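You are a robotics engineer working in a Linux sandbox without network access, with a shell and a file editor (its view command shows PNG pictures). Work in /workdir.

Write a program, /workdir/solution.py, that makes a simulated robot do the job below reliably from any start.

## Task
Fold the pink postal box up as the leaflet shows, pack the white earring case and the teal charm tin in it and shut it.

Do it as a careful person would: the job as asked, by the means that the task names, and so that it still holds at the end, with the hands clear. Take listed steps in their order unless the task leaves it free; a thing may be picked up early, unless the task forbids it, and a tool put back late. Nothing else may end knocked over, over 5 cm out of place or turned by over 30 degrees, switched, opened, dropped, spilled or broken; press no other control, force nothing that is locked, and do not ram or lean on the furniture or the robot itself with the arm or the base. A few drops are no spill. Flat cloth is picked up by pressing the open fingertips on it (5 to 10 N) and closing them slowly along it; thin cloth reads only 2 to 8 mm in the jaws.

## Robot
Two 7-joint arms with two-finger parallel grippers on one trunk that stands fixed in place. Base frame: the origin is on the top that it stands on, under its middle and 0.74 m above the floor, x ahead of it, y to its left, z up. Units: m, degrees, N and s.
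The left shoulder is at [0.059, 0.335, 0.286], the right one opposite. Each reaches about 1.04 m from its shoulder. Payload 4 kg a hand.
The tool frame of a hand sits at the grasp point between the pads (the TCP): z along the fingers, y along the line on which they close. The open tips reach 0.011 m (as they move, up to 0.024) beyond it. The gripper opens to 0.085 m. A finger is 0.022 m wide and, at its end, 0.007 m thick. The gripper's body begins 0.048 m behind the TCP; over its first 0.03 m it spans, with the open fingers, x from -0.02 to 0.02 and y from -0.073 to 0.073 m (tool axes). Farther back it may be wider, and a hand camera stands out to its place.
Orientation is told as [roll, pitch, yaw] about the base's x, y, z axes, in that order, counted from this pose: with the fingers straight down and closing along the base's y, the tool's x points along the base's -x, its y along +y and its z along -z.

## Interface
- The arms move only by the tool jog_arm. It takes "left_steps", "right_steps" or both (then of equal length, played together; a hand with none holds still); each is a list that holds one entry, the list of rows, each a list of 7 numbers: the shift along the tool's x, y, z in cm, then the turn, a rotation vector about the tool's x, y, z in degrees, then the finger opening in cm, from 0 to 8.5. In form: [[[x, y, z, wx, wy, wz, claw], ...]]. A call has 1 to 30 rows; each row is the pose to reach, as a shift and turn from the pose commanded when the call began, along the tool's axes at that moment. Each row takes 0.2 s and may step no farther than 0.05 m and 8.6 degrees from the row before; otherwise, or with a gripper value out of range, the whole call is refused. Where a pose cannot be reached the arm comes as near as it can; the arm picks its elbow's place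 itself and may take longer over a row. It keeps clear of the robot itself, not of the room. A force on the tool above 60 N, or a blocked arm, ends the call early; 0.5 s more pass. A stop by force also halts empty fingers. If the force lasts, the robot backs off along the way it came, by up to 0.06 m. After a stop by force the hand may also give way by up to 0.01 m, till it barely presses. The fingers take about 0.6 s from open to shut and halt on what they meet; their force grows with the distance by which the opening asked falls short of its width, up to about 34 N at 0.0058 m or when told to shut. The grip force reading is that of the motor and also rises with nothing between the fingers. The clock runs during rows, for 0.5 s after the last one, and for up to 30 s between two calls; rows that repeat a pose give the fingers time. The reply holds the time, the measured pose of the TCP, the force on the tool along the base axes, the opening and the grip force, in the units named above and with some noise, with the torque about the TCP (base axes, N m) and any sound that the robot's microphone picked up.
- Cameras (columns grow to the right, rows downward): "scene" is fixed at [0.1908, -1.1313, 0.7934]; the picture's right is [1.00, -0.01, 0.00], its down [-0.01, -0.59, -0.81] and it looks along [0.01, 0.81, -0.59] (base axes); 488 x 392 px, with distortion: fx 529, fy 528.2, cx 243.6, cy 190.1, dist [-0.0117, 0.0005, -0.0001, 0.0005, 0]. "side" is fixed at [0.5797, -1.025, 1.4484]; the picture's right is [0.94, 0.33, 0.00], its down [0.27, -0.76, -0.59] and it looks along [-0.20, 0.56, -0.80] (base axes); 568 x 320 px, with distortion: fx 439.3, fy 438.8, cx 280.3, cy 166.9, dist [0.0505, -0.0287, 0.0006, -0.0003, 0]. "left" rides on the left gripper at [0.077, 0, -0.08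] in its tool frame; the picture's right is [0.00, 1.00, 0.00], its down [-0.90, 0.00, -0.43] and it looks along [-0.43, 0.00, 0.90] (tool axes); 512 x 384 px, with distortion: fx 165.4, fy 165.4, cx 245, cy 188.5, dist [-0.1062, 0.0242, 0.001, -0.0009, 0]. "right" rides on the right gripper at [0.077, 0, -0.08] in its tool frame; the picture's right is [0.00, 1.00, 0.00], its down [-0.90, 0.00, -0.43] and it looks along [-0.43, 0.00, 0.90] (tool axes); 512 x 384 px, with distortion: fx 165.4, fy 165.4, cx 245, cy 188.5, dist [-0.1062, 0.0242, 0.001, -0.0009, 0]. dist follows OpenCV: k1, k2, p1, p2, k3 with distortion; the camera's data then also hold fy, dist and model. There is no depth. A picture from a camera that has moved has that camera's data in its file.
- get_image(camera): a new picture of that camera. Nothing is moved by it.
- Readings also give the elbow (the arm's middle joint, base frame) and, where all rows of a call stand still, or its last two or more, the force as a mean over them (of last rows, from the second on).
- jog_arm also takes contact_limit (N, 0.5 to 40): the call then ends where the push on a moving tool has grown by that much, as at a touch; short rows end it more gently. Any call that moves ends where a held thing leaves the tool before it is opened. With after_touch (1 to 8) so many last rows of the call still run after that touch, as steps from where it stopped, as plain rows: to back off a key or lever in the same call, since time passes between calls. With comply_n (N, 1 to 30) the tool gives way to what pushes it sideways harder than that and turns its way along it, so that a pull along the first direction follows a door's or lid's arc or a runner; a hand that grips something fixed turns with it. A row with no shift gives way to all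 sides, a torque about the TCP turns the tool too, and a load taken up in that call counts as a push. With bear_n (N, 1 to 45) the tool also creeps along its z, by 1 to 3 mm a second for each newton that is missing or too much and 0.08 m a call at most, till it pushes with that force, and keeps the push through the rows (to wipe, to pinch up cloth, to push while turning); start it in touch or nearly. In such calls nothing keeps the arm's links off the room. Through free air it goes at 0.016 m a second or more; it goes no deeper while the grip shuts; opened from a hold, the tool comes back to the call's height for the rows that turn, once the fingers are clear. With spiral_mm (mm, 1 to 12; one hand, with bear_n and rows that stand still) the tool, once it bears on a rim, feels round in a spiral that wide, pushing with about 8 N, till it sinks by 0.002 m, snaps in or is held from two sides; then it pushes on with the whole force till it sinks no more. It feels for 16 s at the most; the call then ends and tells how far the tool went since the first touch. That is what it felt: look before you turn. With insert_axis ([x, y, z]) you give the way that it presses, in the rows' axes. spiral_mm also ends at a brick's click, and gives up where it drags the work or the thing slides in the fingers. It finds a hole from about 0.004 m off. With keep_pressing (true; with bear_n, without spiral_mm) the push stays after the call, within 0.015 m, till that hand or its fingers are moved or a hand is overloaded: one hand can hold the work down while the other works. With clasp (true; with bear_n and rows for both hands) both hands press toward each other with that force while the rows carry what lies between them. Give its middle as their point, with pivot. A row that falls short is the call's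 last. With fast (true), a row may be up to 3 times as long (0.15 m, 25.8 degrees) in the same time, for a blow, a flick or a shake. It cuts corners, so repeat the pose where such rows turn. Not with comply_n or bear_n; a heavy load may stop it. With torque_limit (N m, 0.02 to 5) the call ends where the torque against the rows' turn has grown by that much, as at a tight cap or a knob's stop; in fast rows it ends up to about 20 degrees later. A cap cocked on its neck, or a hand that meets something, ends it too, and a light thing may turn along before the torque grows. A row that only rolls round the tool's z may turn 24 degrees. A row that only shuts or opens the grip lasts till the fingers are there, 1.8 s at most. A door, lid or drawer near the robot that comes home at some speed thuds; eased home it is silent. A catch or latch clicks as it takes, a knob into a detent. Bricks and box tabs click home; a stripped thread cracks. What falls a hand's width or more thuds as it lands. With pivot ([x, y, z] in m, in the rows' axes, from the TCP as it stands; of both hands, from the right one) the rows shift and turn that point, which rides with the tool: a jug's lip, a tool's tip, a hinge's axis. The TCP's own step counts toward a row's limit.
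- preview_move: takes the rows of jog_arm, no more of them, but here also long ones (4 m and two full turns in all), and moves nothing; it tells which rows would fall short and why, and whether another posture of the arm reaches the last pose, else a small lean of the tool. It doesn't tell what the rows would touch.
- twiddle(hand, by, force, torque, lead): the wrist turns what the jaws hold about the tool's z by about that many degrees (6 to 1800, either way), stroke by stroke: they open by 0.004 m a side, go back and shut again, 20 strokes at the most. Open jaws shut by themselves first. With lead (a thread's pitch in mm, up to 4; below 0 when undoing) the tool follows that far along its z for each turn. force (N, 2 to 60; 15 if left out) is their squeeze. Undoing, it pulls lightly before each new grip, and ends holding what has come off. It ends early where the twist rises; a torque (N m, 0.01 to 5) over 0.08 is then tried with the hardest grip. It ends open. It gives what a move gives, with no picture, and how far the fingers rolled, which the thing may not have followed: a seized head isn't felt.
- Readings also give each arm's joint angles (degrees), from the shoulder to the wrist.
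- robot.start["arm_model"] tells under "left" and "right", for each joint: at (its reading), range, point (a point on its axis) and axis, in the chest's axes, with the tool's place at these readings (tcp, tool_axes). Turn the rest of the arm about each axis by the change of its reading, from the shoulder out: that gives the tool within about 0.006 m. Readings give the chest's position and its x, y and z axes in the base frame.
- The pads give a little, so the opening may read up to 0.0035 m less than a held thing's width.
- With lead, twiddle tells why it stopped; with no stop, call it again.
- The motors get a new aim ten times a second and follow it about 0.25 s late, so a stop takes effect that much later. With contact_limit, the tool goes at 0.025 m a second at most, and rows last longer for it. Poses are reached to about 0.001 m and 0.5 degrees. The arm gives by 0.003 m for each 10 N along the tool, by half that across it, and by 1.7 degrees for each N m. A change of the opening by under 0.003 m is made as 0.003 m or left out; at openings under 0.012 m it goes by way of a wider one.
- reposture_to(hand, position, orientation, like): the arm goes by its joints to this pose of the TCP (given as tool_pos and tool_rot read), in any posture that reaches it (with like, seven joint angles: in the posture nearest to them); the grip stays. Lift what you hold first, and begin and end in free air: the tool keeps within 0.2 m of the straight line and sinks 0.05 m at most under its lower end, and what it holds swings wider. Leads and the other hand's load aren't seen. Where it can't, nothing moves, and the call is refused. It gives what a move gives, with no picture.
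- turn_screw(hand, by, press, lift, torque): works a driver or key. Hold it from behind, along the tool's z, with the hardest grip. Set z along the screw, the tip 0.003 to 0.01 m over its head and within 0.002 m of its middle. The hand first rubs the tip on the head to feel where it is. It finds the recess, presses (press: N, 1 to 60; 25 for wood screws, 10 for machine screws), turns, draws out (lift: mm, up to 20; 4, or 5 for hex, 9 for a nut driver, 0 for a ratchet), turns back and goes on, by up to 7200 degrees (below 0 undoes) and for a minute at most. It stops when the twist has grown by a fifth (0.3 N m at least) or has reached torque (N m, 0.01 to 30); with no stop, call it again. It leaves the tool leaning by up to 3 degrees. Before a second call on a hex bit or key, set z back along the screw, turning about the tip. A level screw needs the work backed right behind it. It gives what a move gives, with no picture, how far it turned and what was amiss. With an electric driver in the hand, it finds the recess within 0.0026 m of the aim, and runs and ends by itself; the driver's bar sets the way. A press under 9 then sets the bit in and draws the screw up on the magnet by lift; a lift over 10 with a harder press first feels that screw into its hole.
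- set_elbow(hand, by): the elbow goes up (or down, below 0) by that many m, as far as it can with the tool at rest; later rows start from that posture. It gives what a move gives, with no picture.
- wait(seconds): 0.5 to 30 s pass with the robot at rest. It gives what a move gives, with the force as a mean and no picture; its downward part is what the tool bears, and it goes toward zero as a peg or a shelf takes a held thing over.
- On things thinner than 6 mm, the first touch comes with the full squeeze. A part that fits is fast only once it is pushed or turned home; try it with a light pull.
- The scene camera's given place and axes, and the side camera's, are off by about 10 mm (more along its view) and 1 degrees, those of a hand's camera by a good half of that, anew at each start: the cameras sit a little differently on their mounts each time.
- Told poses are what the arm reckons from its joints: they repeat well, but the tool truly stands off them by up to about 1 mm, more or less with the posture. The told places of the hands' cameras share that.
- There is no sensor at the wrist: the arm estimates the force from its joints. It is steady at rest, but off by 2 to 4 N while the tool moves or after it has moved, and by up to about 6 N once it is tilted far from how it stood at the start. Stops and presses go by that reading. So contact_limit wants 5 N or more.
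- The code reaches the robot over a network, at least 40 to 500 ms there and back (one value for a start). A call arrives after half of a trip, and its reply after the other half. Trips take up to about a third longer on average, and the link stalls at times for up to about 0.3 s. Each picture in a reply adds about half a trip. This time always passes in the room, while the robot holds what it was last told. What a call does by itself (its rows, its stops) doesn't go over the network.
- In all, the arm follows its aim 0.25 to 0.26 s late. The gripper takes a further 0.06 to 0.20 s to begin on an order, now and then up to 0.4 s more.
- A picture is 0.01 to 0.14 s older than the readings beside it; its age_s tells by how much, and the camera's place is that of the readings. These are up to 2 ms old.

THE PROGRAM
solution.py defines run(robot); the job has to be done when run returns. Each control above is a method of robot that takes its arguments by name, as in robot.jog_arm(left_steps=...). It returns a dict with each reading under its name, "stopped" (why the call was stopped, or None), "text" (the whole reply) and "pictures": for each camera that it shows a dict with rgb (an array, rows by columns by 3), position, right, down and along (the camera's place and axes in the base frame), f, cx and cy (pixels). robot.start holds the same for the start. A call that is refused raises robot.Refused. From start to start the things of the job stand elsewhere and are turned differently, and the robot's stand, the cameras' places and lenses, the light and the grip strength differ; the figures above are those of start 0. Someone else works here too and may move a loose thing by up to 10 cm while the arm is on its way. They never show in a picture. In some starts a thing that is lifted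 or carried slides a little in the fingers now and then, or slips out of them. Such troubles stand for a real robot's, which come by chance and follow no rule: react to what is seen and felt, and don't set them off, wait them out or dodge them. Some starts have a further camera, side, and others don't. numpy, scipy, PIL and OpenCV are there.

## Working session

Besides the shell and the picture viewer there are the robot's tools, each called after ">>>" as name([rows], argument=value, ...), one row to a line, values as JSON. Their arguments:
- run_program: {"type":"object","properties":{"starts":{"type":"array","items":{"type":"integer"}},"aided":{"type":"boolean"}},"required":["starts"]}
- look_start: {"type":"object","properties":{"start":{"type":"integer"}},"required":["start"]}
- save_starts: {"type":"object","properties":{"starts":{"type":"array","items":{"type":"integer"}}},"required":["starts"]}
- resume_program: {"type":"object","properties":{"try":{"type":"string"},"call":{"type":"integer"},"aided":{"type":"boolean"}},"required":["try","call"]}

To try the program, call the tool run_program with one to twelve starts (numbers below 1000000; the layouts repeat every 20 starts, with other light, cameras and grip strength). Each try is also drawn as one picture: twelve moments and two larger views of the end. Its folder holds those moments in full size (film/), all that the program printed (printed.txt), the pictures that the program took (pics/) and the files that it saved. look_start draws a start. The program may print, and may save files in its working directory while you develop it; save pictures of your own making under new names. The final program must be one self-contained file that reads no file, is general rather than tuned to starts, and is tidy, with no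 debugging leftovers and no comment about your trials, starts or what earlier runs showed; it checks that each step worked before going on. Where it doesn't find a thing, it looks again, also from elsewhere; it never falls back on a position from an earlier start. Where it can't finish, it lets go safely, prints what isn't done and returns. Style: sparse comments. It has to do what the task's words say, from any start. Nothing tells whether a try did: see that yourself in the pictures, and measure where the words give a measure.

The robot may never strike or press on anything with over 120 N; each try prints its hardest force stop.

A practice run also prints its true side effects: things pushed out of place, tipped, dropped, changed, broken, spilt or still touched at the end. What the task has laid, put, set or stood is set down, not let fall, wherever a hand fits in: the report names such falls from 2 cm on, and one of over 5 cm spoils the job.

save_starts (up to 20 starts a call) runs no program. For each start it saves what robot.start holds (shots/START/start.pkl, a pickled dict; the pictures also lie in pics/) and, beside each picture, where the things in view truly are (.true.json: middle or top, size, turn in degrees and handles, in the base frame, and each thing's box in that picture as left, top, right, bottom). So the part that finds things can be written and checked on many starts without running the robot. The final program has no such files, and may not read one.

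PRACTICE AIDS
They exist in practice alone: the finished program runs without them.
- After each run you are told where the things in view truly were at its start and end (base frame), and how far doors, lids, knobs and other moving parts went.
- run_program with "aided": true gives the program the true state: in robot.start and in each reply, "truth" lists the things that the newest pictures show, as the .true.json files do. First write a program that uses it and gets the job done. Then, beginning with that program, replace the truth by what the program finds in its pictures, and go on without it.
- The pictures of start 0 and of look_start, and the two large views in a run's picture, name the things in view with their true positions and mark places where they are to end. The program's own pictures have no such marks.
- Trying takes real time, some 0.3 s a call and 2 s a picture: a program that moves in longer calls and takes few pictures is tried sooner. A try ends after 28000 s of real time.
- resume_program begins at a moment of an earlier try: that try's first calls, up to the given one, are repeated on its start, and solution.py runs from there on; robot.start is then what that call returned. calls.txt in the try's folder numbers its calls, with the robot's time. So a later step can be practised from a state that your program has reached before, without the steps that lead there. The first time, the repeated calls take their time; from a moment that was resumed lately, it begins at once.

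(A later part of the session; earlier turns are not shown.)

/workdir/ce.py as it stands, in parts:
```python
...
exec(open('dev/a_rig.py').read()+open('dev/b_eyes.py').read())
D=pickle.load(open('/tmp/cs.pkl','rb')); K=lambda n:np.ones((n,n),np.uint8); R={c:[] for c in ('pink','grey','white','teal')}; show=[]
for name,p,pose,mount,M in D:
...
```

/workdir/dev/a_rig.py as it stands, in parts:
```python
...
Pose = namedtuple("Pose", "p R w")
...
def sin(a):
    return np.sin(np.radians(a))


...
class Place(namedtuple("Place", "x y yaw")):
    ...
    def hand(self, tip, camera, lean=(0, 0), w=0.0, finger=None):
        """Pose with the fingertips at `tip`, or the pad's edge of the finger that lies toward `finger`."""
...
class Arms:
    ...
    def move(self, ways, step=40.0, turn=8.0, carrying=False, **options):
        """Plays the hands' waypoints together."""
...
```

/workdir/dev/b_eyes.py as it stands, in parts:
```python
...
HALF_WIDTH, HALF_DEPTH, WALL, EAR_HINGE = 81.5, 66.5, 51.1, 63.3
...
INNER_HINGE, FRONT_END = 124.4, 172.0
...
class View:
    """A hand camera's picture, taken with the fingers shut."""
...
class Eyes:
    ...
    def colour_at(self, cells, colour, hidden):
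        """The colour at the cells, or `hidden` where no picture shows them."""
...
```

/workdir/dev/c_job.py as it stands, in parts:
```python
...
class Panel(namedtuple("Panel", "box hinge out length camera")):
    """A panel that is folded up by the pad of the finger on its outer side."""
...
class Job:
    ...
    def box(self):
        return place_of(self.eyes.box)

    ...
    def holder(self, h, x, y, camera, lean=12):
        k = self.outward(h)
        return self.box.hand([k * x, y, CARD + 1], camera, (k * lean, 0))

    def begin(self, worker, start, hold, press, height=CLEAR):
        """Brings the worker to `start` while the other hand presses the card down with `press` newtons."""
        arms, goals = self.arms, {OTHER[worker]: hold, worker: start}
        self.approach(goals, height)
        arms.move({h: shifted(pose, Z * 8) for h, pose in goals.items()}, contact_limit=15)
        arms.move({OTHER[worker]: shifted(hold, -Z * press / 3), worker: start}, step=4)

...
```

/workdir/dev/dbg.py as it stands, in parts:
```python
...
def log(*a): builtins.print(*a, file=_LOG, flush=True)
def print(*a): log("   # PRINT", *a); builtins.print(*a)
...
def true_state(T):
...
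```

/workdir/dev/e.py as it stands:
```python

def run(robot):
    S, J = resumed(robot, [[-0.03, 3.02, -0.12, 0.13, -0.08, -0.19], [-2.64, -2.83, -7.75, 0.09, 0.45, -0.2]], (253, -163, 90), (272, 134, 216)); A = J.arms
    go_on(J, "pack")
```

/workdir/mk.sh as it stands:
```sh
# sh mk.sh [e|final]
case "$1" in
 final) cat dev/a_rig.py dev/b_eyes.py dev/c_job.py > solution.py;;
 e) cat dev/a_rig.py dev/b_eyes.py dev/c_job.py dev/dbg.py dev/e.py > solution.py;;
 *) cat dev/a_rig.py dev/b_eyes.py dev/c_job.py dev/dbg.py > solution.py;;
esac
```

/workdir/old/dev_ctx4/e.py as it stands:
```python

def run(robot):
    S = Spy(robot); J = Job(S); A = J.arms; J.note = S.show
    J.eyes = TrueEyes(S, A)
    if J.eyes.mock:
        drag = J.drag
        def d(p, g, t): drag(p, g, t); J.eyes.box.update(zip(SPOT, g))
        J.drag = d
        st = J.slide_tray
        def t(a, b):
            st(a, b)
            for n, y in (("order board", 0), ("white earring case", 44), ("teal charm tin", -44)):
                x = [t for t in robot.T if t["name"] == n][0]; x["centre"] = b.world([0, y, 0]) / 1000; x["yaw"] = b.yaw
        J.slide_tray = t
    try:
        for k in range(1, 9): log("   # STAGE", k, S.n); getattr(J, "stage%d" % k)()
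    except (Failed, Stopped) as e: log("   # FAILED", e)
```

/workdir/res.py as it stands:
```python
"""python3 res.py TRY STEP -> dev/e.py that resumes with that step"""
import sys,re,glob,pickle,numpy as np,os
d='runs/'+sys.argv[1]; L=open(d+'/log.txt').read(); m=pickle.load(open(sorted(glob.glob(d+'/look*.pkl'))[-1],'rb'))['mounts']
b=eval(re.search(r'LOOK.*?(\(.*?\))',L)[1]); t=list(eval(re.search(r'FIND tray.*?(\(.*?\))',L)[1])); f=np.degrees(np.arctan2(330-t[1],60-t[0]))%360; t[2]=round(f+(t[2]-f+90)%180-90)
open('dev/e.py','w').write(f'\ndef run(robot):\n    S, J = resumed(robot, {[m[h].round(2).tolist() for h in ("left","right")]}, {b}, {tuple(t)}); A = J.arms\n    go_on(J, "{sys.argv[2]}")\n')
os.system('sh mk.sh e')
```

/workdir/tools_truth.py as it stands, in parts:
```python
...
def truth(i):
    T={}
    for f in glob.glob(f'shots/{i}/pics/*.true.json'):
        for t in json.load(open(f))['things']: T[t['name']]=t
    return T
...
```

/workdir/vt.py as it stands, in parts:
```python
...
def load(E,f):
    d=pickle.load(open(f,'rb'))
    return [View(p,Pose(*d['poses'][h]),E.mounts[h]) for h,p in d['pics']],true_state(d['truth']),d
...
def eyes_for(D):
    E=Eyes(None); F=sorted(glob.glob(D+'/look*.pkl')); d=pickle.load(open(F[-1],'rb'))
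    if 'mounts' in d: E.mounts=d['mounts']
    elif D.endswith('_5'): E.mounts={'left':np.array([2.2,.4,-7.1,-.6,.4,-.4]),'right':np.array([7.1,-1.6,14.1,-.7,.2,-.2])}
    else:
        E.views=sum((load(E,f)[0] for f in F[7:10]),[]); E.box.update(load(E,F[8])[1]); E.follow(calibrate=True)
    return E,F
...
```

```bash
cd /workdir && python3 res.py 057_start116 pack && sed -i '$d' dev/e.py && cat >> dev/e.py <<'E'
    h = "right"; S.show = lambda *a: None
    def P(sq, z, lean, w=60, x=-10): return J.box.hand([x, -FRONT_END + sq, z], 180, (0, -lean), w, -Y)
    J.begin(h, P(-8, 2, 6), J.holder("left", 28, 50, 180, 15), 25)
    up = lambda: 105.5 * sin(S.truth["front wall"]["now"] + S.truth["wall top"]["now"] / 2 + S.truth["inner wall"]["now"] * .45)
    def trial(sq, z, lean, step, w=60):
        J.eyes.box.update(true_state(S.truth))
        A.move({h: [P(-8, 6, lean, w), P(-8, z, lean, w), P(-8, z, lean, w), P(-8, z, lean, w), P(-1, z, lean, w), P(sq, z, lean, w)]}, step=12)
        f = A.state["right_force"]; z0 = up()
        A.move({h: P(sq + 1.3, 16, lean, w)}, step=step)
        ok = up()
        A.move({h: [P(-5, 18, 6, w), P(14, 18, 6, w), P(14, 1, 6, w), P(14, 1, 6, w), P(14, 8, 6, w)]}, step=20)
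        return "%.1f>%.1f[%.0f,%.0f]" % (z0, ok, f[0], f[2])
    for z in (-3.5, -1.5):
        for lean in (9, 6, 13):
            log("z", z, "lean", lean, *[trial(6, z, lean, step) for step in (7, 4, 2)])
E
sh mk.sh e
```

```text
(no output)
```

>>> resume_program(try="057_start116", call=182, aided=true)

```text
start 116: the program ran to its end; ended at 456 s after 63 calls; force stops 0; side effects: pb board was pushed out of place; pb box is still touched; picture: runs/058_start116/film.png
truly, at the start (base frame, m): pink postal box middle [0.161, -0.151, 0.002], turned 36.0 degrees; white earring case middle [0.329, -0.013, 0.017], turned 119.0 degrees; pink postal box inside top [0.16, -0.15, 0.003], turned 36.0 degrees; teal charm tin middle [0.406, 0.03, 0.017], turned 119.0 degrees; pink postal box right front ear middle [0.302, -0.163, 0.002], turned to -0.0 degrees (shut 90.0, open 0.0); pink postal box inner wall middle [0.248, -0.272, 0.002], turned to -0.0 degrees (shut 90.0, open 0.0); pink postal box wall top middle [0.232, -0.249, 0.002], turned to -0.0 degrees (shut 90.0, open 0.0); order board middle [0.369, 0.009, 0.006], turned 119.0 degrees; pink postal box front wall middle [0.215, -0.226, 0.002], turned to -0.0 degrees (shut 90.0, open 0.0); pink postal box right side middle [0.248, -0.088, 0.002], turned to -0.0 degrees (shut 90.0, open 0.0); pink postal box left front ear middle [0.128, -0.289, 0.002], turned to -0.0 degrees (shut 90.0, open 0.0); pink postal box left side middle [0.074, -0.214, 0.002], turned to -0.0 degrees (shut 90.0, open 0.0); pink postal box right back ear middle [0.194, -0.014, 0.002], turned to 0.0 degrees (shut 90.0, open 0.0)
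truly, at the end (base frame, m): pink postal box middle [0.274, -0.004, 0.001], turned 84.0 degrees; white earring case middle [0.247, 0.238, 0.017], turned 90.0 degrees; pink postal box inside top [0.272, -0.004, 0.003], turned 84.0 degrees; teal charm tin middle [0.335, 0.238, 0.017], turned 90.0 degrees; pink postal box wall top middle [0.394, -0.016, 0.002], turned to -0.1 degrees (shut 90.0, open 0.0); pink postal box inner wall middle [0.423, -0.019, 0.002], turned to 0.1 degrees (shut 90.0, open 0.0); pink postal box front wall middle [0.366, -0.013, 0.002], turned to -0.0 degrees (shut 90.0, open 0.0); pink postal box back wall middle [0.182, 0.005, 0.002], turned to 0.2 degrees (shut 90.0, open 0.0); pink postal box right back ear middle [0.191, 0.09, 0.027], turned to -0.7 degrees (shut 90.0, open 0.0); pink postal box right side middle [0.282, 0.081, 0.027], turned to 81.4 degrees (shut 90.0, open 0.0); pink postal box left front ear middle [0.334, -0.067, 0.031], turned to 83.4 degrees (shut 90.0, open 0.0); pink postal box right front ear middle [0.346, 0.046, 0.031], turned to 82.2 degrees (shut 90.0, open 0.0); pink postal box left back ear middle [0.174, -0.08, 0.027], turned to -0.3 degrees (shut 90.0, open 0.0); pink postal box left side middle [0.265, -0.089, 0.027], turned to 81.1 degrees (shut 90.0, open 0.0); pink postal box lid middle [0.095, 0.013, 0.002], turned to -0.2 degrees (shut 90.0, open 0.0); pink postal box right lid wing middle [0.102, 0.109, 0.002], turned to 0.1 degrees (shut 90.0, open 0.0)
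truly, parts that move: pink postal box right front ear turns from 90 (shut) to 0 (open) degrees: -0 at the start, -11 to 144 on the way, 82.2 at the end; pink postal box inner wall turns from 90 (shut) to 0 (open) degrees: -0 at the start, -0 to 4.8 on the way, 0.1 at the end; pink postal box wall top turns from 90 (shut) to 0 (open) degrees: -0 at the start, -0.1 to 5.1 on the way, -0.1 at the end; pink postal box front wall turns from 90 (shut) to 0 (open) degrees: -0 at the start, -0.1 to 4.9 on the way, -0 at the end; pink postal box right side turns from 90 (shut) to 0 (open) degrees: -0 at the start, -0 to 139.9 on the way, 81.4 at the end; pink postal box left front ear turns from 90 (shut) to 0 (open) degrees: -0 at the start, -10.2 to 145.3 on the way, 83.4 at the end; pink postal box left side turns from 90 (shut) to 0 (open) degrees: -0 at the start, -0 to 139.5 on the way, 81.1 at the end; pink postal box right back ear turns from 90 (shut) to 0 (open) degrees: 0 at the start, -11 to 0.7 on the way, -0.7 at the end
```

```bash
cd /workdir; grep -v "left the tool" $(ls -d runs/* | tail -1)/log.txt | cut -c1-170
```

```text
z -3.5 lean 9 0.2>16.1[6,7] -0.0>16.3[6,6] -0.0>15.8[5,6]
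z -3.5 lean 6 -0.0>16.0[5,6] -0.0>16.7[7,5] -0.0>16.1[8,4]
z -3.5 lean 13 -0.0>15.2[4,6] -0.3>15.6[6,6] -0.0>15.4[6,7]
z -1.5 lean 9 -0.0>16.5[8,3] -0.0>15.8[7,1] -0.0>16.1[6,1]
z -1.5 lean 6 -0.0>16.7[9,1] -0.0>17.0[8,2] 0.2>16.3[7,1]
z -1.5 lean 13 -0.0>15.9[7,4] -0.0>16.0[6,3] -0.0>15.6[7,4]
```

```bash
cd /workdir; grep -E "^(18[6-9]|19[0-1]|22[1-3]) " runs/057_start116/elbow.txt | awk '{printf "%s %s %s |", $1,$3,$4; for(i=15;i<=NF;i++) printf " %s",$i; print ""}'; grep -E "^(9|10|11|12) " runs/058_start116/elbow.txt | awk '{printf "%s %s |", $1,$3; for(i=NF-9;i<=NF;i++) printf " %s",$i; print ""}'; sed -n '189,191p' runs/057_start116/calls.txt | cut -c1-420
```

```text
186 approach+4 1.6 | 255 -124 597 48 42 19 89 -22 60 -112
187 begin+4 3.3 | 279 -102 564 47 48 18 91 -24 52 -110
188 begin+5 1.6 | 281 -101 561 47 49 18 91 -24 51 -110
189 fold_up+9 1.0 | 274 -100 566 48 48 18 94 -24 49 -111
190 fold_up+10 6.0 | 223 -126 616 53 38 20 96 -21 57 -115
191 fold_up+11 1.4 | 301 -121 561 42 49 16 87 -26 60 -106
221 begin+5 1.6 | 287 -97 553 47 50 20 88 -26 53 -109
222 fold_up+9 1.0 | 279 -97 560 48 49 20 91 -26 51 -109
223 fold_up+10 6.0 | 230 -121 609 52 40 22 94 -23 58 -113
9 begin+5 | 271 -100 568 48 48 18 94 -24 47 -111
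10 1.8 | 273 -101 567 48 48 18 94 -24 49 -111
11 1.2 | 266 -106 576 48 46 18 93 -23 51 -112
12 1.6 | 255 -101 580 51 45 18 98 -24 46 -112
189 358.5 s jog_arm
190 364.5 s jog_arm
191 365.9 s jog_arm
```

```bash
cd /workdir && python3 res.py 057_start116 pack && sed -i '$d' dev/e.py && cat >> dev/e.py <<'E'
    h = "right"; S.show = lambda *a: None
    at = Panel(J.box, (-10, -HALF_DEPTH), -Y, FRONT_END - HALF_DEPTH, 180).finger
    def P(sq, z): return J.box.hand([-10, -FRONT_END + sq, z], 180, (0, -9), 60, -Y)
    J.begin(h, at(0, 3.5, -8, 9, 60), J.holder("left", 28, 50, 180, 15), 25)
    up = lambda: 105.5 * sin(S.truth["front wall"]["now"] + S.truth["wall top"]["now"] / 2 + S.truth["inner wall"]["now"] * .45)
    for calls in ([[10]], [[10] * 25], [[10, 20]], [[10, 20, 30, 40, 50, 60, 70, 60, 50]], [[10], [20], [30, 40, 50, 60, 70, 60, 50]]):
        A.move({h: at(0, 3.5, 6, 9, 60)}, step=10); out = [np.round(A.state["right_force"])]
        for c in calls:
            A.move({h: [at(a, 1, 6 * (1 - a / 200), 9, 60) for a in c]}, step=7); out.append("%.1f" % up())
        log(calls, *out)
        if up() > 50: break
        A.move({h: [P(-5, 30), P(14, 30), P(14, 1), P(14, 1), P(14, 8), P(-8, 8), P(-8, -3.5)]}, step=20)
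E
sh mk.sh e
```

```text
(no output)
```

>>> resume_program(try="057_start116", call=182, aided=true)

```text
start 116: the program ran to its end; ended at 398 s after 26 calls; force stops 0; side effects: pb board was pushed out of place; pb box is still touched; picture: runs/059_start116/film.png
truly, at the start (base frame, m): pink postal box middle [0.161, -0.151, 0.002], turned 36.0 degrees; white earring case middle [0.329, -0.013, 0.017], turned 119.0 degrees; pink postal box inside top [0.16, -0.15, 0.003], turned 36.0 degrees; teal charm tin middle [0.406, 0.03, 0.017], turned 119.0 degrees; pink postal box right front ear middle [0.302, -0.163, 0.002], turned to -0.0 degrees (shut 90.0, open 0.0); pink postal box inner wall middle [0.248, -0.272, 0.002], turned to -0.0 degrees (shut 90.0, open 0.0); pink postal box wall top middle [0.232, -0.249, 0.002], turned to -0.0 degrees (shut 90.0, open 0.0); order board middle [0.369, 0.009, 0.006], turned 119.0 degrees; pink postal box front wall middle [0.215, -0.226, 0.002], turned to -0.0 degrees (shut 90.0, open 0.0); pink postal box right side middle [0.248, -0.088, 0.002], turned to -0.0 degrees (shut 90.0, open 0.0); pink postal box left front ear middle [0.128, -0.289, 0.002], turned to -0.0 degrees (shut 90.0, open 0.0); pink postal box left side middle [0.074, -0.214, 0.002], turned to -0.0 degrees (shut 90.0, open 0.0); pink postal box right back ear middle [0.194, -0.014, 0.002], turned to 0.0 degrees (shut 90.0, open 0.0)
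truly, at the end (base frame, m): pink postal box middle [0.277, -0.002, 0.001], turned 87.0 degrees; white earring case middle [0.247, 0.238, 0.017], turned 90.0 degrees; pink postal box inside top [0.275, -0.002, 0.003], turned 87.0 degrees; teal charm tin middle [0.335, 0.238, 0.017], turned 90.0 degrees; pink postal box inner wall middle [0.427, -0.01, 0.002], turned to 0.0 degrees (shut 90.0, open 0.0); pink postal box wall top middle [0.398, -0.009, 0.002], turned to -0.1 degrees (shut 90.0, open 0.0); pink postal box back wall middle [0.185, 0.004, 0.002], turned to 0.3 degrees (shut 90.0, open 0.0); pink postal box right back ear middle [0.19, 0.089, 0.027], turned to -0.8 degrees (shut 90.0, open 0.0); pink postal box front wall middle [0.369, -0.007, 0.002], turned to -0.0 degrees (shut 90.0, open 0.0); pink postal box right side middle [0.282, 0.083, 0.027], turned to 81.4 degrees (shut 90.0, open 0.0); pink postal box left front ear middle [0.34, -0.062, 0.031], turned to 83.4 degrees (shut 90.0, open 0.0); pink postal box right front ear middle [0.347, 0.051, 0.031], turned to 82.2 degrees (shut 90.0, open 0.0); pink postal box left back ear middle [0.181, -0.082, 0.027], turned to -0.3 degrees (shut 90.0, open 0.0); pink postal box left side middle [0.272, -0.087, 0.027], turned to 81.2 degrees (shut 90.0, open 0.0); pink postal box lid middle [0.098, 0.009, 0.002], turned to -0.3 degrees (shut 90.0, open 0.0); pink postal box right lid wing middle [0.101, 0.105, 0.002], turned to 0.1 degrees (shut 90.0, open 0.0)
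truly, parts that move: pink postal box right front ear turns from 90 (shut) to 0 (open) degrees: -0 at the start, -0 to 82.3 on the way, 82.2 at the end; pink postal box inner wall turns from 90 (shut) to 0 (open) degrees: -0 at the start, -0.1 to 7.4 on the way, 0 at the end; pink postal box wall top turns from 90 (shut) to 0 (open) degrees: -0 at the start, -0.1 to 8.3 on the way, -0.1 at the end; pink postal box front wall turns from 90 (shut) to 0 (open) degrees: -0 at the start, -0.1 to 11 on the way, -0 at the end; pink postal box right side turns from 90 (shut) to 0 (open) degrees: -0 at the start, -0 to 81.4 on the way, 81.4 at the end; pink postal box left front ear turns from 90 (shut) to 0 (open) degrees: -0 at the start, -0 to 83.5 on the way, 83.4 at the end; pink postal box left side turns from 90 (shut) to 0 (open) degrees: -0 at the start, -0 to 81.2 on the way, 81.2 at the end; pink postal box right back ear turns from 90 (shut) to 0 (open) degrees: 0 at the start, -0.8 to 0 on the way, -0.8 at the end
```

```bash
cd /workdir; cat $(ls -d runs/* | tail -1)/log.txt | cut -c1-170
```

```text
[[10]] [ 6. -2.  3.] 17.4
[[10, 10, 10, 10, 10, 10, 10, 10, 10, 10, 10, 10, 10, 10, 10, 10, 10, 10, 10, 10, 10, 10, 10, 10, 10]] [ 6. -2.  4.] 16.8
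[[10, 20]] [ 6. -2.  4.] 33.4
[[10, 20, 30, 40, 50, 60, 70, 60, 50]] [ 5. -2.  5.] 0.4
[[10], [20], [30, 40, 50, 60, 70, 60, 50]] [ 5. -0.  3.] 16.7 33.3 0.9
```

```bash
cd /workdir && cat > /tmp/q5.py <<'E'
import sys; sys.argv=['x']; __name__='x'
exec(open('vt.py').read())
def edge(E,y):
    cells=np.stack(np.meshgrid(np.arange(250,600,1.),np.arange(y-10,y+10,2.),[0.]),-1)[:,:,0]
    g=E.colour_at(cells,'grey',0).mean(0); return 250+int(np.argmax(g>.4))
for D in ('055_119','057_108','057_100','057_137','048_19','045_6'):
    E,F=eyes_for('data/'+D); E.views,T,d=load(E,F[0]); print(D,edge(E,-300),edge(E,30),end=' | ')
print(); E=Eyes(None); out=[]
for name,p,pose,mount,M in pickle.load(open('/tmp/cs.pkl','rb'))[:120]:
    if name[-1]=='r' and int(name[:-1])%20 not in (5,11,13,15,16): E.views=[View(p,Pose(*pose),mount)]; out.append((edge(E,-330),name[:-1]))
print(' '.join('%d:%s'%o for o in sorted(out)))
E
python3 /tmp/q5.py; grep -E "^#(16[0-2]) " runs/057_start137/log.txt | cut -c1-80
```

```text
055_119 401 274 | 057_108 452 299 | 057_100 451 453 | 057_137 452 453 | 048_19 402 273 | 045_6 355 355 | 
259:108 345:106 354:126 362:6 394:114 395:127 396:12 396:129 397:112 398:122 399:107 401:19 402:109 402:134 403:9 404:14 405:119 405:139 405:7 406:102 409:2 411:132 444:17 446:10 446:100 446:121 449:137 450:101 451:103 451:104 451:18 452:118 452:120 453:110 453:117 453:128 453:3 454:138 455:123 455:124 456:1 457:0 457:4 458:8 460:130
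#160 fold_up+9 F0,4,27 F16,0,-7 w62.9 Ql35,36,-24,138,-49,-7,84
#161 fold_up+10 F0,4,27 F0,0,0 w60.1 Ql35,36,-24,138,-48,-7,84
#162 fold_up+11 F0,4,27 F1,-2,0 w40.0 Ql35,36,-24,138,-48,-7,84
```

```bash
cd /workdir && ls && wc -l dev/*.py && cat mk.sh && cat dev/a_rig.py
```

```text
bend.py
ce.py
cs.py
data
dev
kin.py
lk.py
mk.sh
mock.py
mockall.sh
mont.py
old
ortho.py
outl.py
pics
res.py
runs
shots
sm.py
sm.sh
solution.py
start0
tools_truth.py
topdown.py
v
vs.sh
vt.py
  293 dev/a_rig.py
  323 dev/b_eyes.py
  512 dev/c_job.py
  217 dev/c_job_old.py
  134 dev/dbg.py
   15 dev/e.py
   57 dev/e19.py
   60 dev/e23.py
   27 dev/e24.py
   10 dev/e27.py
   16 dev/e36.py
   12 dev/head.py
   86 dev/lib0.py
 1762 total
# sh mk.sh [e|final]
case "$1" in
 final) cat dev/a_rig.py dev/b_eyes.py dev/c_job.py > solution.py;;
 e) cat dev/a_rig.py dev/b_eyes.py dev/c_job.py dev/dbg.py dev/e.py > solution.py;;
 *) cat dev/a_rig.py dev/b_eyes.py dev/c_job.py dev/dbg.py > solution.py;;
esac
"""Folds the postal box, packs the case and the tin, and shuts it. Lengths in mm, angles in degrees."""
import re
from collections import namedtuple
from contextlib import suppress
from functools import partial

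import cv2
import numpy as np
from scipy.spatial.transform import Rotation

X, Y, Z = np.eye(3)
DOWN = np.diag([-1.0, 1.0, -1.0])
HANDS = ("left", "right")
OTHER = {"left": "right", "right": "left"}
SIDE = {"left": 1, "right": -1}
UPPER_ARM, FOREARM, WRIST_TO_TCP = 421.0, 314.0, 310.0

Pose = namedtuple("Pose", "p R w")


class Failed(Exception):
    """A step could not be done."""


class Stopped(Exception):
    """A move did not go as planned; its step may be tried again."""


def sin(a):
    return np.sin(np.radians(a))


def cos(a):
    return np.cos(np.radians(a))


def heading(v):
    return np.degrees(np.arctan2(v[1], v[0]))


def wrap(a, period=360.0):
    return (a + period / 2) % period - period / 2


def norm(v):
    return float(np.linalg.norm(v))


def unit(v):
    return np.asarray(v, float) / max(norm(v), 1e-9)


def rot(axis, angle):
    return Rotation.from_rotvec(unit(axis) * np.radians(angle)).as_matrix()


def turn_between(A, B):
    return Rotation.from_matrix(A.T @ B).as_rotvec(degrees=True)


def angle_about(axis, a, b):
    return heading([a @ b, np.cross(a, b) @ axis])


def tip_reach(w):
    return np.sqrt(57.5 ** 2 - (w / 2 - 5.6) ** 2) - 33.0


def tip_of(pose):
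    return pose.p + pose.R[:, 2] * tip_reach(pose.w)


def shifted(pose, by):
    return pose._replace(p=pose.p + by)


def clearance(pose, points):
    """Least distance from the points to the fingers, the gripper's body and the wrist."""
    q = (points - pose.p) @ pose.R
    q[:, 1] = abs(q[:, 1])
    blocks = (((-11, pose.w / 2, -36), (11, pose.w / 2 + 13, tip_reach(pose.w))),
              ((-21, 0, -110), (21, 73, -36)), ((-60, 0, -300), (105, 45, -76)))
    return min(np.linalg.norm(q - np.clip(q, *block), axis=1).min() for block in blocks)


class Place(namedtuple("Place", "x y yaw")):
    """A frame that lies on the table."""

    @property
    def R(self):
        return rot(Z, self.yaw)

    @property
    def origin(self):
        return np.array([self.x, self.y, 0.0])

    def world(self, points):
        return np.asarray(points, float) @ self.R.T + self.origin

    def local(self, points):
        return (np.asarray(points, float) - self.origin) @ self.R

    def at(self, x, y):
        return Place(*self.world([x, y, 0])[:2], self.yaw)

    def near(self, other, distance, angle=180, period=360):
        return norm(self.origin - other.origin) <= distance and abs(wrap(self.yaw - other.yaw, period)) <= angle

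    def hand(self, tip, camera, lean=(0, 0), w=0.0, finger=None):
        """Pose with the fingertips at `tip`, or the pad's edge of the finger that lies toward `finger`."""
        R = rot([-lean[1], lean[0], 0], np.hypot(*lean)) @ rot(Z, camera - 180) @ DOWN
        p = np.asarray(tip, float) - R[:, 2] * tip_reach(w)
        if finger is not None:
            p = p - R[:, 1] * np.sign(R[:, 1] @ finger) * w / 2
        return Pose(self.world(p), self.R @ R, w)


BASE = Place(0.0, 0.0, 0.0)


class Arms:
    def __init__(self, robot):
        self.robot = robot
        self.state = robot.start
        chest = np.array(self.state["chest position"])
        self.shoulder = {h: 1000 * (chest + [0.06, 0.33 * SIDE[h], 0]) for h in HANDS}
        self.aim = {h: self.pose(h) for h in HANDS}
        self.clicks = 0

    def call(self, control, **arguments):
        try:
            self.state = getattr(self.robot, control)(**arguments)
        except self.robot.Refused as refusal:
            raise Stopped(refusal) from refusal
        self.clicks += "".join(re.findall("heard: .*", self.state["text"])).count("click")

    def pose(self, h):
        R = Rotation.from_euler("xyz", self.state[h + "_tool_rot"], degrees=True).as_matrix() @ DOWN
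        return Pose(1000 * np.array(self.state[h + "_tool_pos"]), R, self.opening(h))

    def opening(self, h):
        return float(np.clip(1000 * self.state[h + "_gripper_width"], 0, 85))

    def sync(self, h):
        self.aim[h] = self.pose(h)._replace(w=self.aim[h].w)

    def posture(self, h, pose):
        """Wrist distance, elbow, wrist bend and wrist roll of the elbow-up posture."""
        z = pose.R[:, 2]
        wrist = pose.p - WRIST_TO_TCP * z - self.shoulder[h]
        d, u = norm(wrist), unit(wrist)
        along = np.clip((UPPER_ARM ** 2 - FOREARM ** 2 + d * d) / (2 * d), -UPPER_ARM, UPPER_ARM)
        elbow = u * along + unit(Z - u * u[2]) * np.sqrt(UPPER_ARM ** 2 - along ** 2)
        forearm = unit(wrist - elbow)
        bend = np.degrees(np.arccos(np.clip(forearm @ z, -1, 1)))
        across = rot(np.cross(z, forearm), bend) @ pose.R[:, 1]
        roll = SIDE[h] * angle_about(forearm, np.cross(u, Z), across)
        return d, elbow + self.shoulder[h], bend, roll

    def reaches(self, h, pose):
        d, elbow, bend, roll = self.posture(h, pose)
        elbow_ahead = (elbow - self.shoulder[h])[:2] @ unit((pose.p - self.shoulder[h])[:2])
        return 252 < d < 715 and elbow_ahead > 90 and 8 < bend < 112 and abs(roll) < 160

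    def leaned(self, h, pose):
        """The pose, leaned forward about the fingertips as little as makes it easy to reach."""
        tip = tip_of(pose)
        poses = (Pose(tip + rot(Y, lean) @ (pose.p - tip), rot(Y, lean) @ pose.R, pose.w) for lean in range(0, 36, 3))
        return next((other for other in poses if self.reaches(h, other)), pose)

    def move(self, ways, step=40.0, turn=8.0, carrying=False, **options):
        """Plays the hands' waypoints together."""
        ways = {h: way if isinstance(way, list) else [way] for h, way in ways.items()}
        rows = {h: [] for h in ways}
        last = {h: self.aim[h] for h in ways}
        for k in range(max(map(len, ways.values()))):
            goal = {h: way[min(k, len(way) - 1)] for h, way in ways.items()}
            spin = {h: turn_between(last[h].R, goal[h].R) for h in ways}
            n = 1 + int(max(max(norm(goal[h].p - last[h].p) / step, norm(spin[h]) / turn) for h in ways))
            for h in ways:
                for f in np.arange(1, n + 1) / n:
                    rows[h].append(Pose(last[h].p + f * (goal[h].p - last[h].p),
                                        last[h].R @ rot(spin[h], f * norm(spin[h])), goal[h].w))
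            last = goal
        done, total = 0, len(next(iter(rows.values())))
        while done < total:
            steps, last = {}, dict(self.aim)
            for h in rows:
                p, R, _ = self.aim[h]
                part = rows[h][done:done + 30]
                steps[h + "_steps"] = [[np.r_[R.T @ (r.p - p) / 10, turn_between(R, r.R), r.w / 10].tolist()
                                        for r in part]]
                last[h] = part[-1]
            self.call("jog_arm", **steps, **options)
            self.aim = dict(last)
            stop = self.state["stopped"]
            short = [h for h in HANDS if stop or h + " hand out" in self.state["text"]]
            for h in short:
                self.sync(h)
            if stop and "left the tool" in stop and not carrying:
                # Card that gives way between the fingers reads as a lost grip.
                rows = {h: rows.get(h, [last[h]] * total) for h in HANDS}
                row = re.search(r"row (\d+)", stop)
                done += int(row[1]) - 1 if row else 0
            elif stop:
                raise Stopped(stop)
            else:
                done += 30

    def swing(self, h, goal):
        """Free-air waypoints to `goal` that roll the way round which the wrist allows."""
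        start = self.aim[h]
        axis = np.cross(start.R[:, 2], goal.R[:, 2])
        tilt = heading([start.R[:, 2] @ goal.R[:, 2], norm(axis)])
        twist = angle_about(goal.R[:, 2], rot(axis, tilt) @ start.R[:, 0], goal.R[:, 0])

        def way(twist):
            n = 1 + int(max(np.hypot(tilt, twist) / 15, norm(goal.p - start.p) / 47))
            return [Pose(start.p + f * (goal.p - start.p), rot(axis, f * tilt) @ start.R @ rot(Z, f * twist), goal.w)
                    for f in np.arange(1, n + 1) / n]

        roll = self.state[h + "_joint angles"][6]
        for pose in way(twist):
            roll += wrap(self.posture(h, pose)[3] - roll)
        return way(twist - SIDE[h] * 360 * round(roll / 360))

    def fly(self, goals):
        """Moves through free air, keeping the elbows up."""
        for _ in range(9):
            for h in goals:
                self.sync(h)
            ways = {h: self.swing(h, goal) for h, goal in goals.items()
                    if norm(goal.p - self.aim[h].p) > 2 or norm(turn_between(goal.R, self.aim[h].R)) > 1
                    or goal.w != self.aim[h].w}
            self.straighten(goals)
            if not ways:
                return
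            longest = max(map(len, ways.values()))
            for h, way in ways.items():
                if SIDE[h] * (goals[h].p - self.aim[h].p)[1] < 0:
                    # A hand that moves inward lets the other get away first.
                    way[:0] = [self.aim[h]] * (longest - len(way))
            self.move({h: way[:7] for h, way in ways.items()}, step=48)
        raise Stopped("a hand could not get to its place")

    def straighten(self, hands):
        """Raises an elbow that has swung far from its top, or out past its shoulder."""
        for h in hands:
            elbow = 1000 * np.array(self.state[h + "_elbow"])
            outside = abs(elbow[1]) > abs(self.shoulder[h][1])
            if norm(elbow - self.posture(h, self.pose(h))[1]) > (50 if outside else 65):
                self.call("set_elbow", hand=h, by=0.3)

    def unwind(self):
        """Brings an arm that is flipped at the shoulder or the wrist into the plain posture."""
        for h in HANDS:
            joints = self.state[h + "_joint angles"]
            if min(joints[1] + 8, joints[3], joints[5]) < 0 or max(abs(joints[2]), abs(joints[4])) > 90:
                self.call("reposture_to", hand=h, position=list(self.state[h + "_tool_pos"]),
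                          orientation=list(self.state[h + "_tool_rot"]), like=[0, 30, 0, 110, 0, 40, 0])
                self.sync(h)

    def rise(self, hands, height, spread=False):
        """Lifts the fingertips straight up; with `spread` the hands also make room for turning."""
        goals = {h: shifted(self.aim[h], Z * max(0.0, height - tip_of(self.aim[h])[2])) for h in hands}
        if spread:
            self.straighten(hands)
            apart = 45 * (norm(self.aim["left"].p - self.aim["right"].p) < 200)
            goals = {h: self.leaned(h, shifted(pose, Y * SIDE[h] * apart)) for h, pose in goals.items()}
        self.move(goals, step=30, turn=4)
        for h in hands:
            self.sync(h)

    def wait(self, seconds):
        self.call("wait", seconds=seconds)

    def check_grip(self, h, width, name):
        if abs(self.opening(h) - width) > 3.5:
            raise Stopped(f"the {name} is not between the fingers")

    def let_go(self):
        """Sets down what a hand carries, releases what it grips and lifts both hands."""
        for h in HANDS:
            self.sync(h)
            width = self.opening(h)
            if width > self.aim[h].w + 3:
                with suppress(Stopped):
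                    if width > 40:
                        self.move({h: shifted(self.aim[h], Z * (7 - tip_of(self.aim[h])[2]))}, contact_limit=8)
                with suppress(Stopped):
                    self.move({h: [self.aim[h]._replace(w=min(width + 14, 85))] * 3})
        with suppress(Stopped):
            self.rise(HANDS, 110)
```

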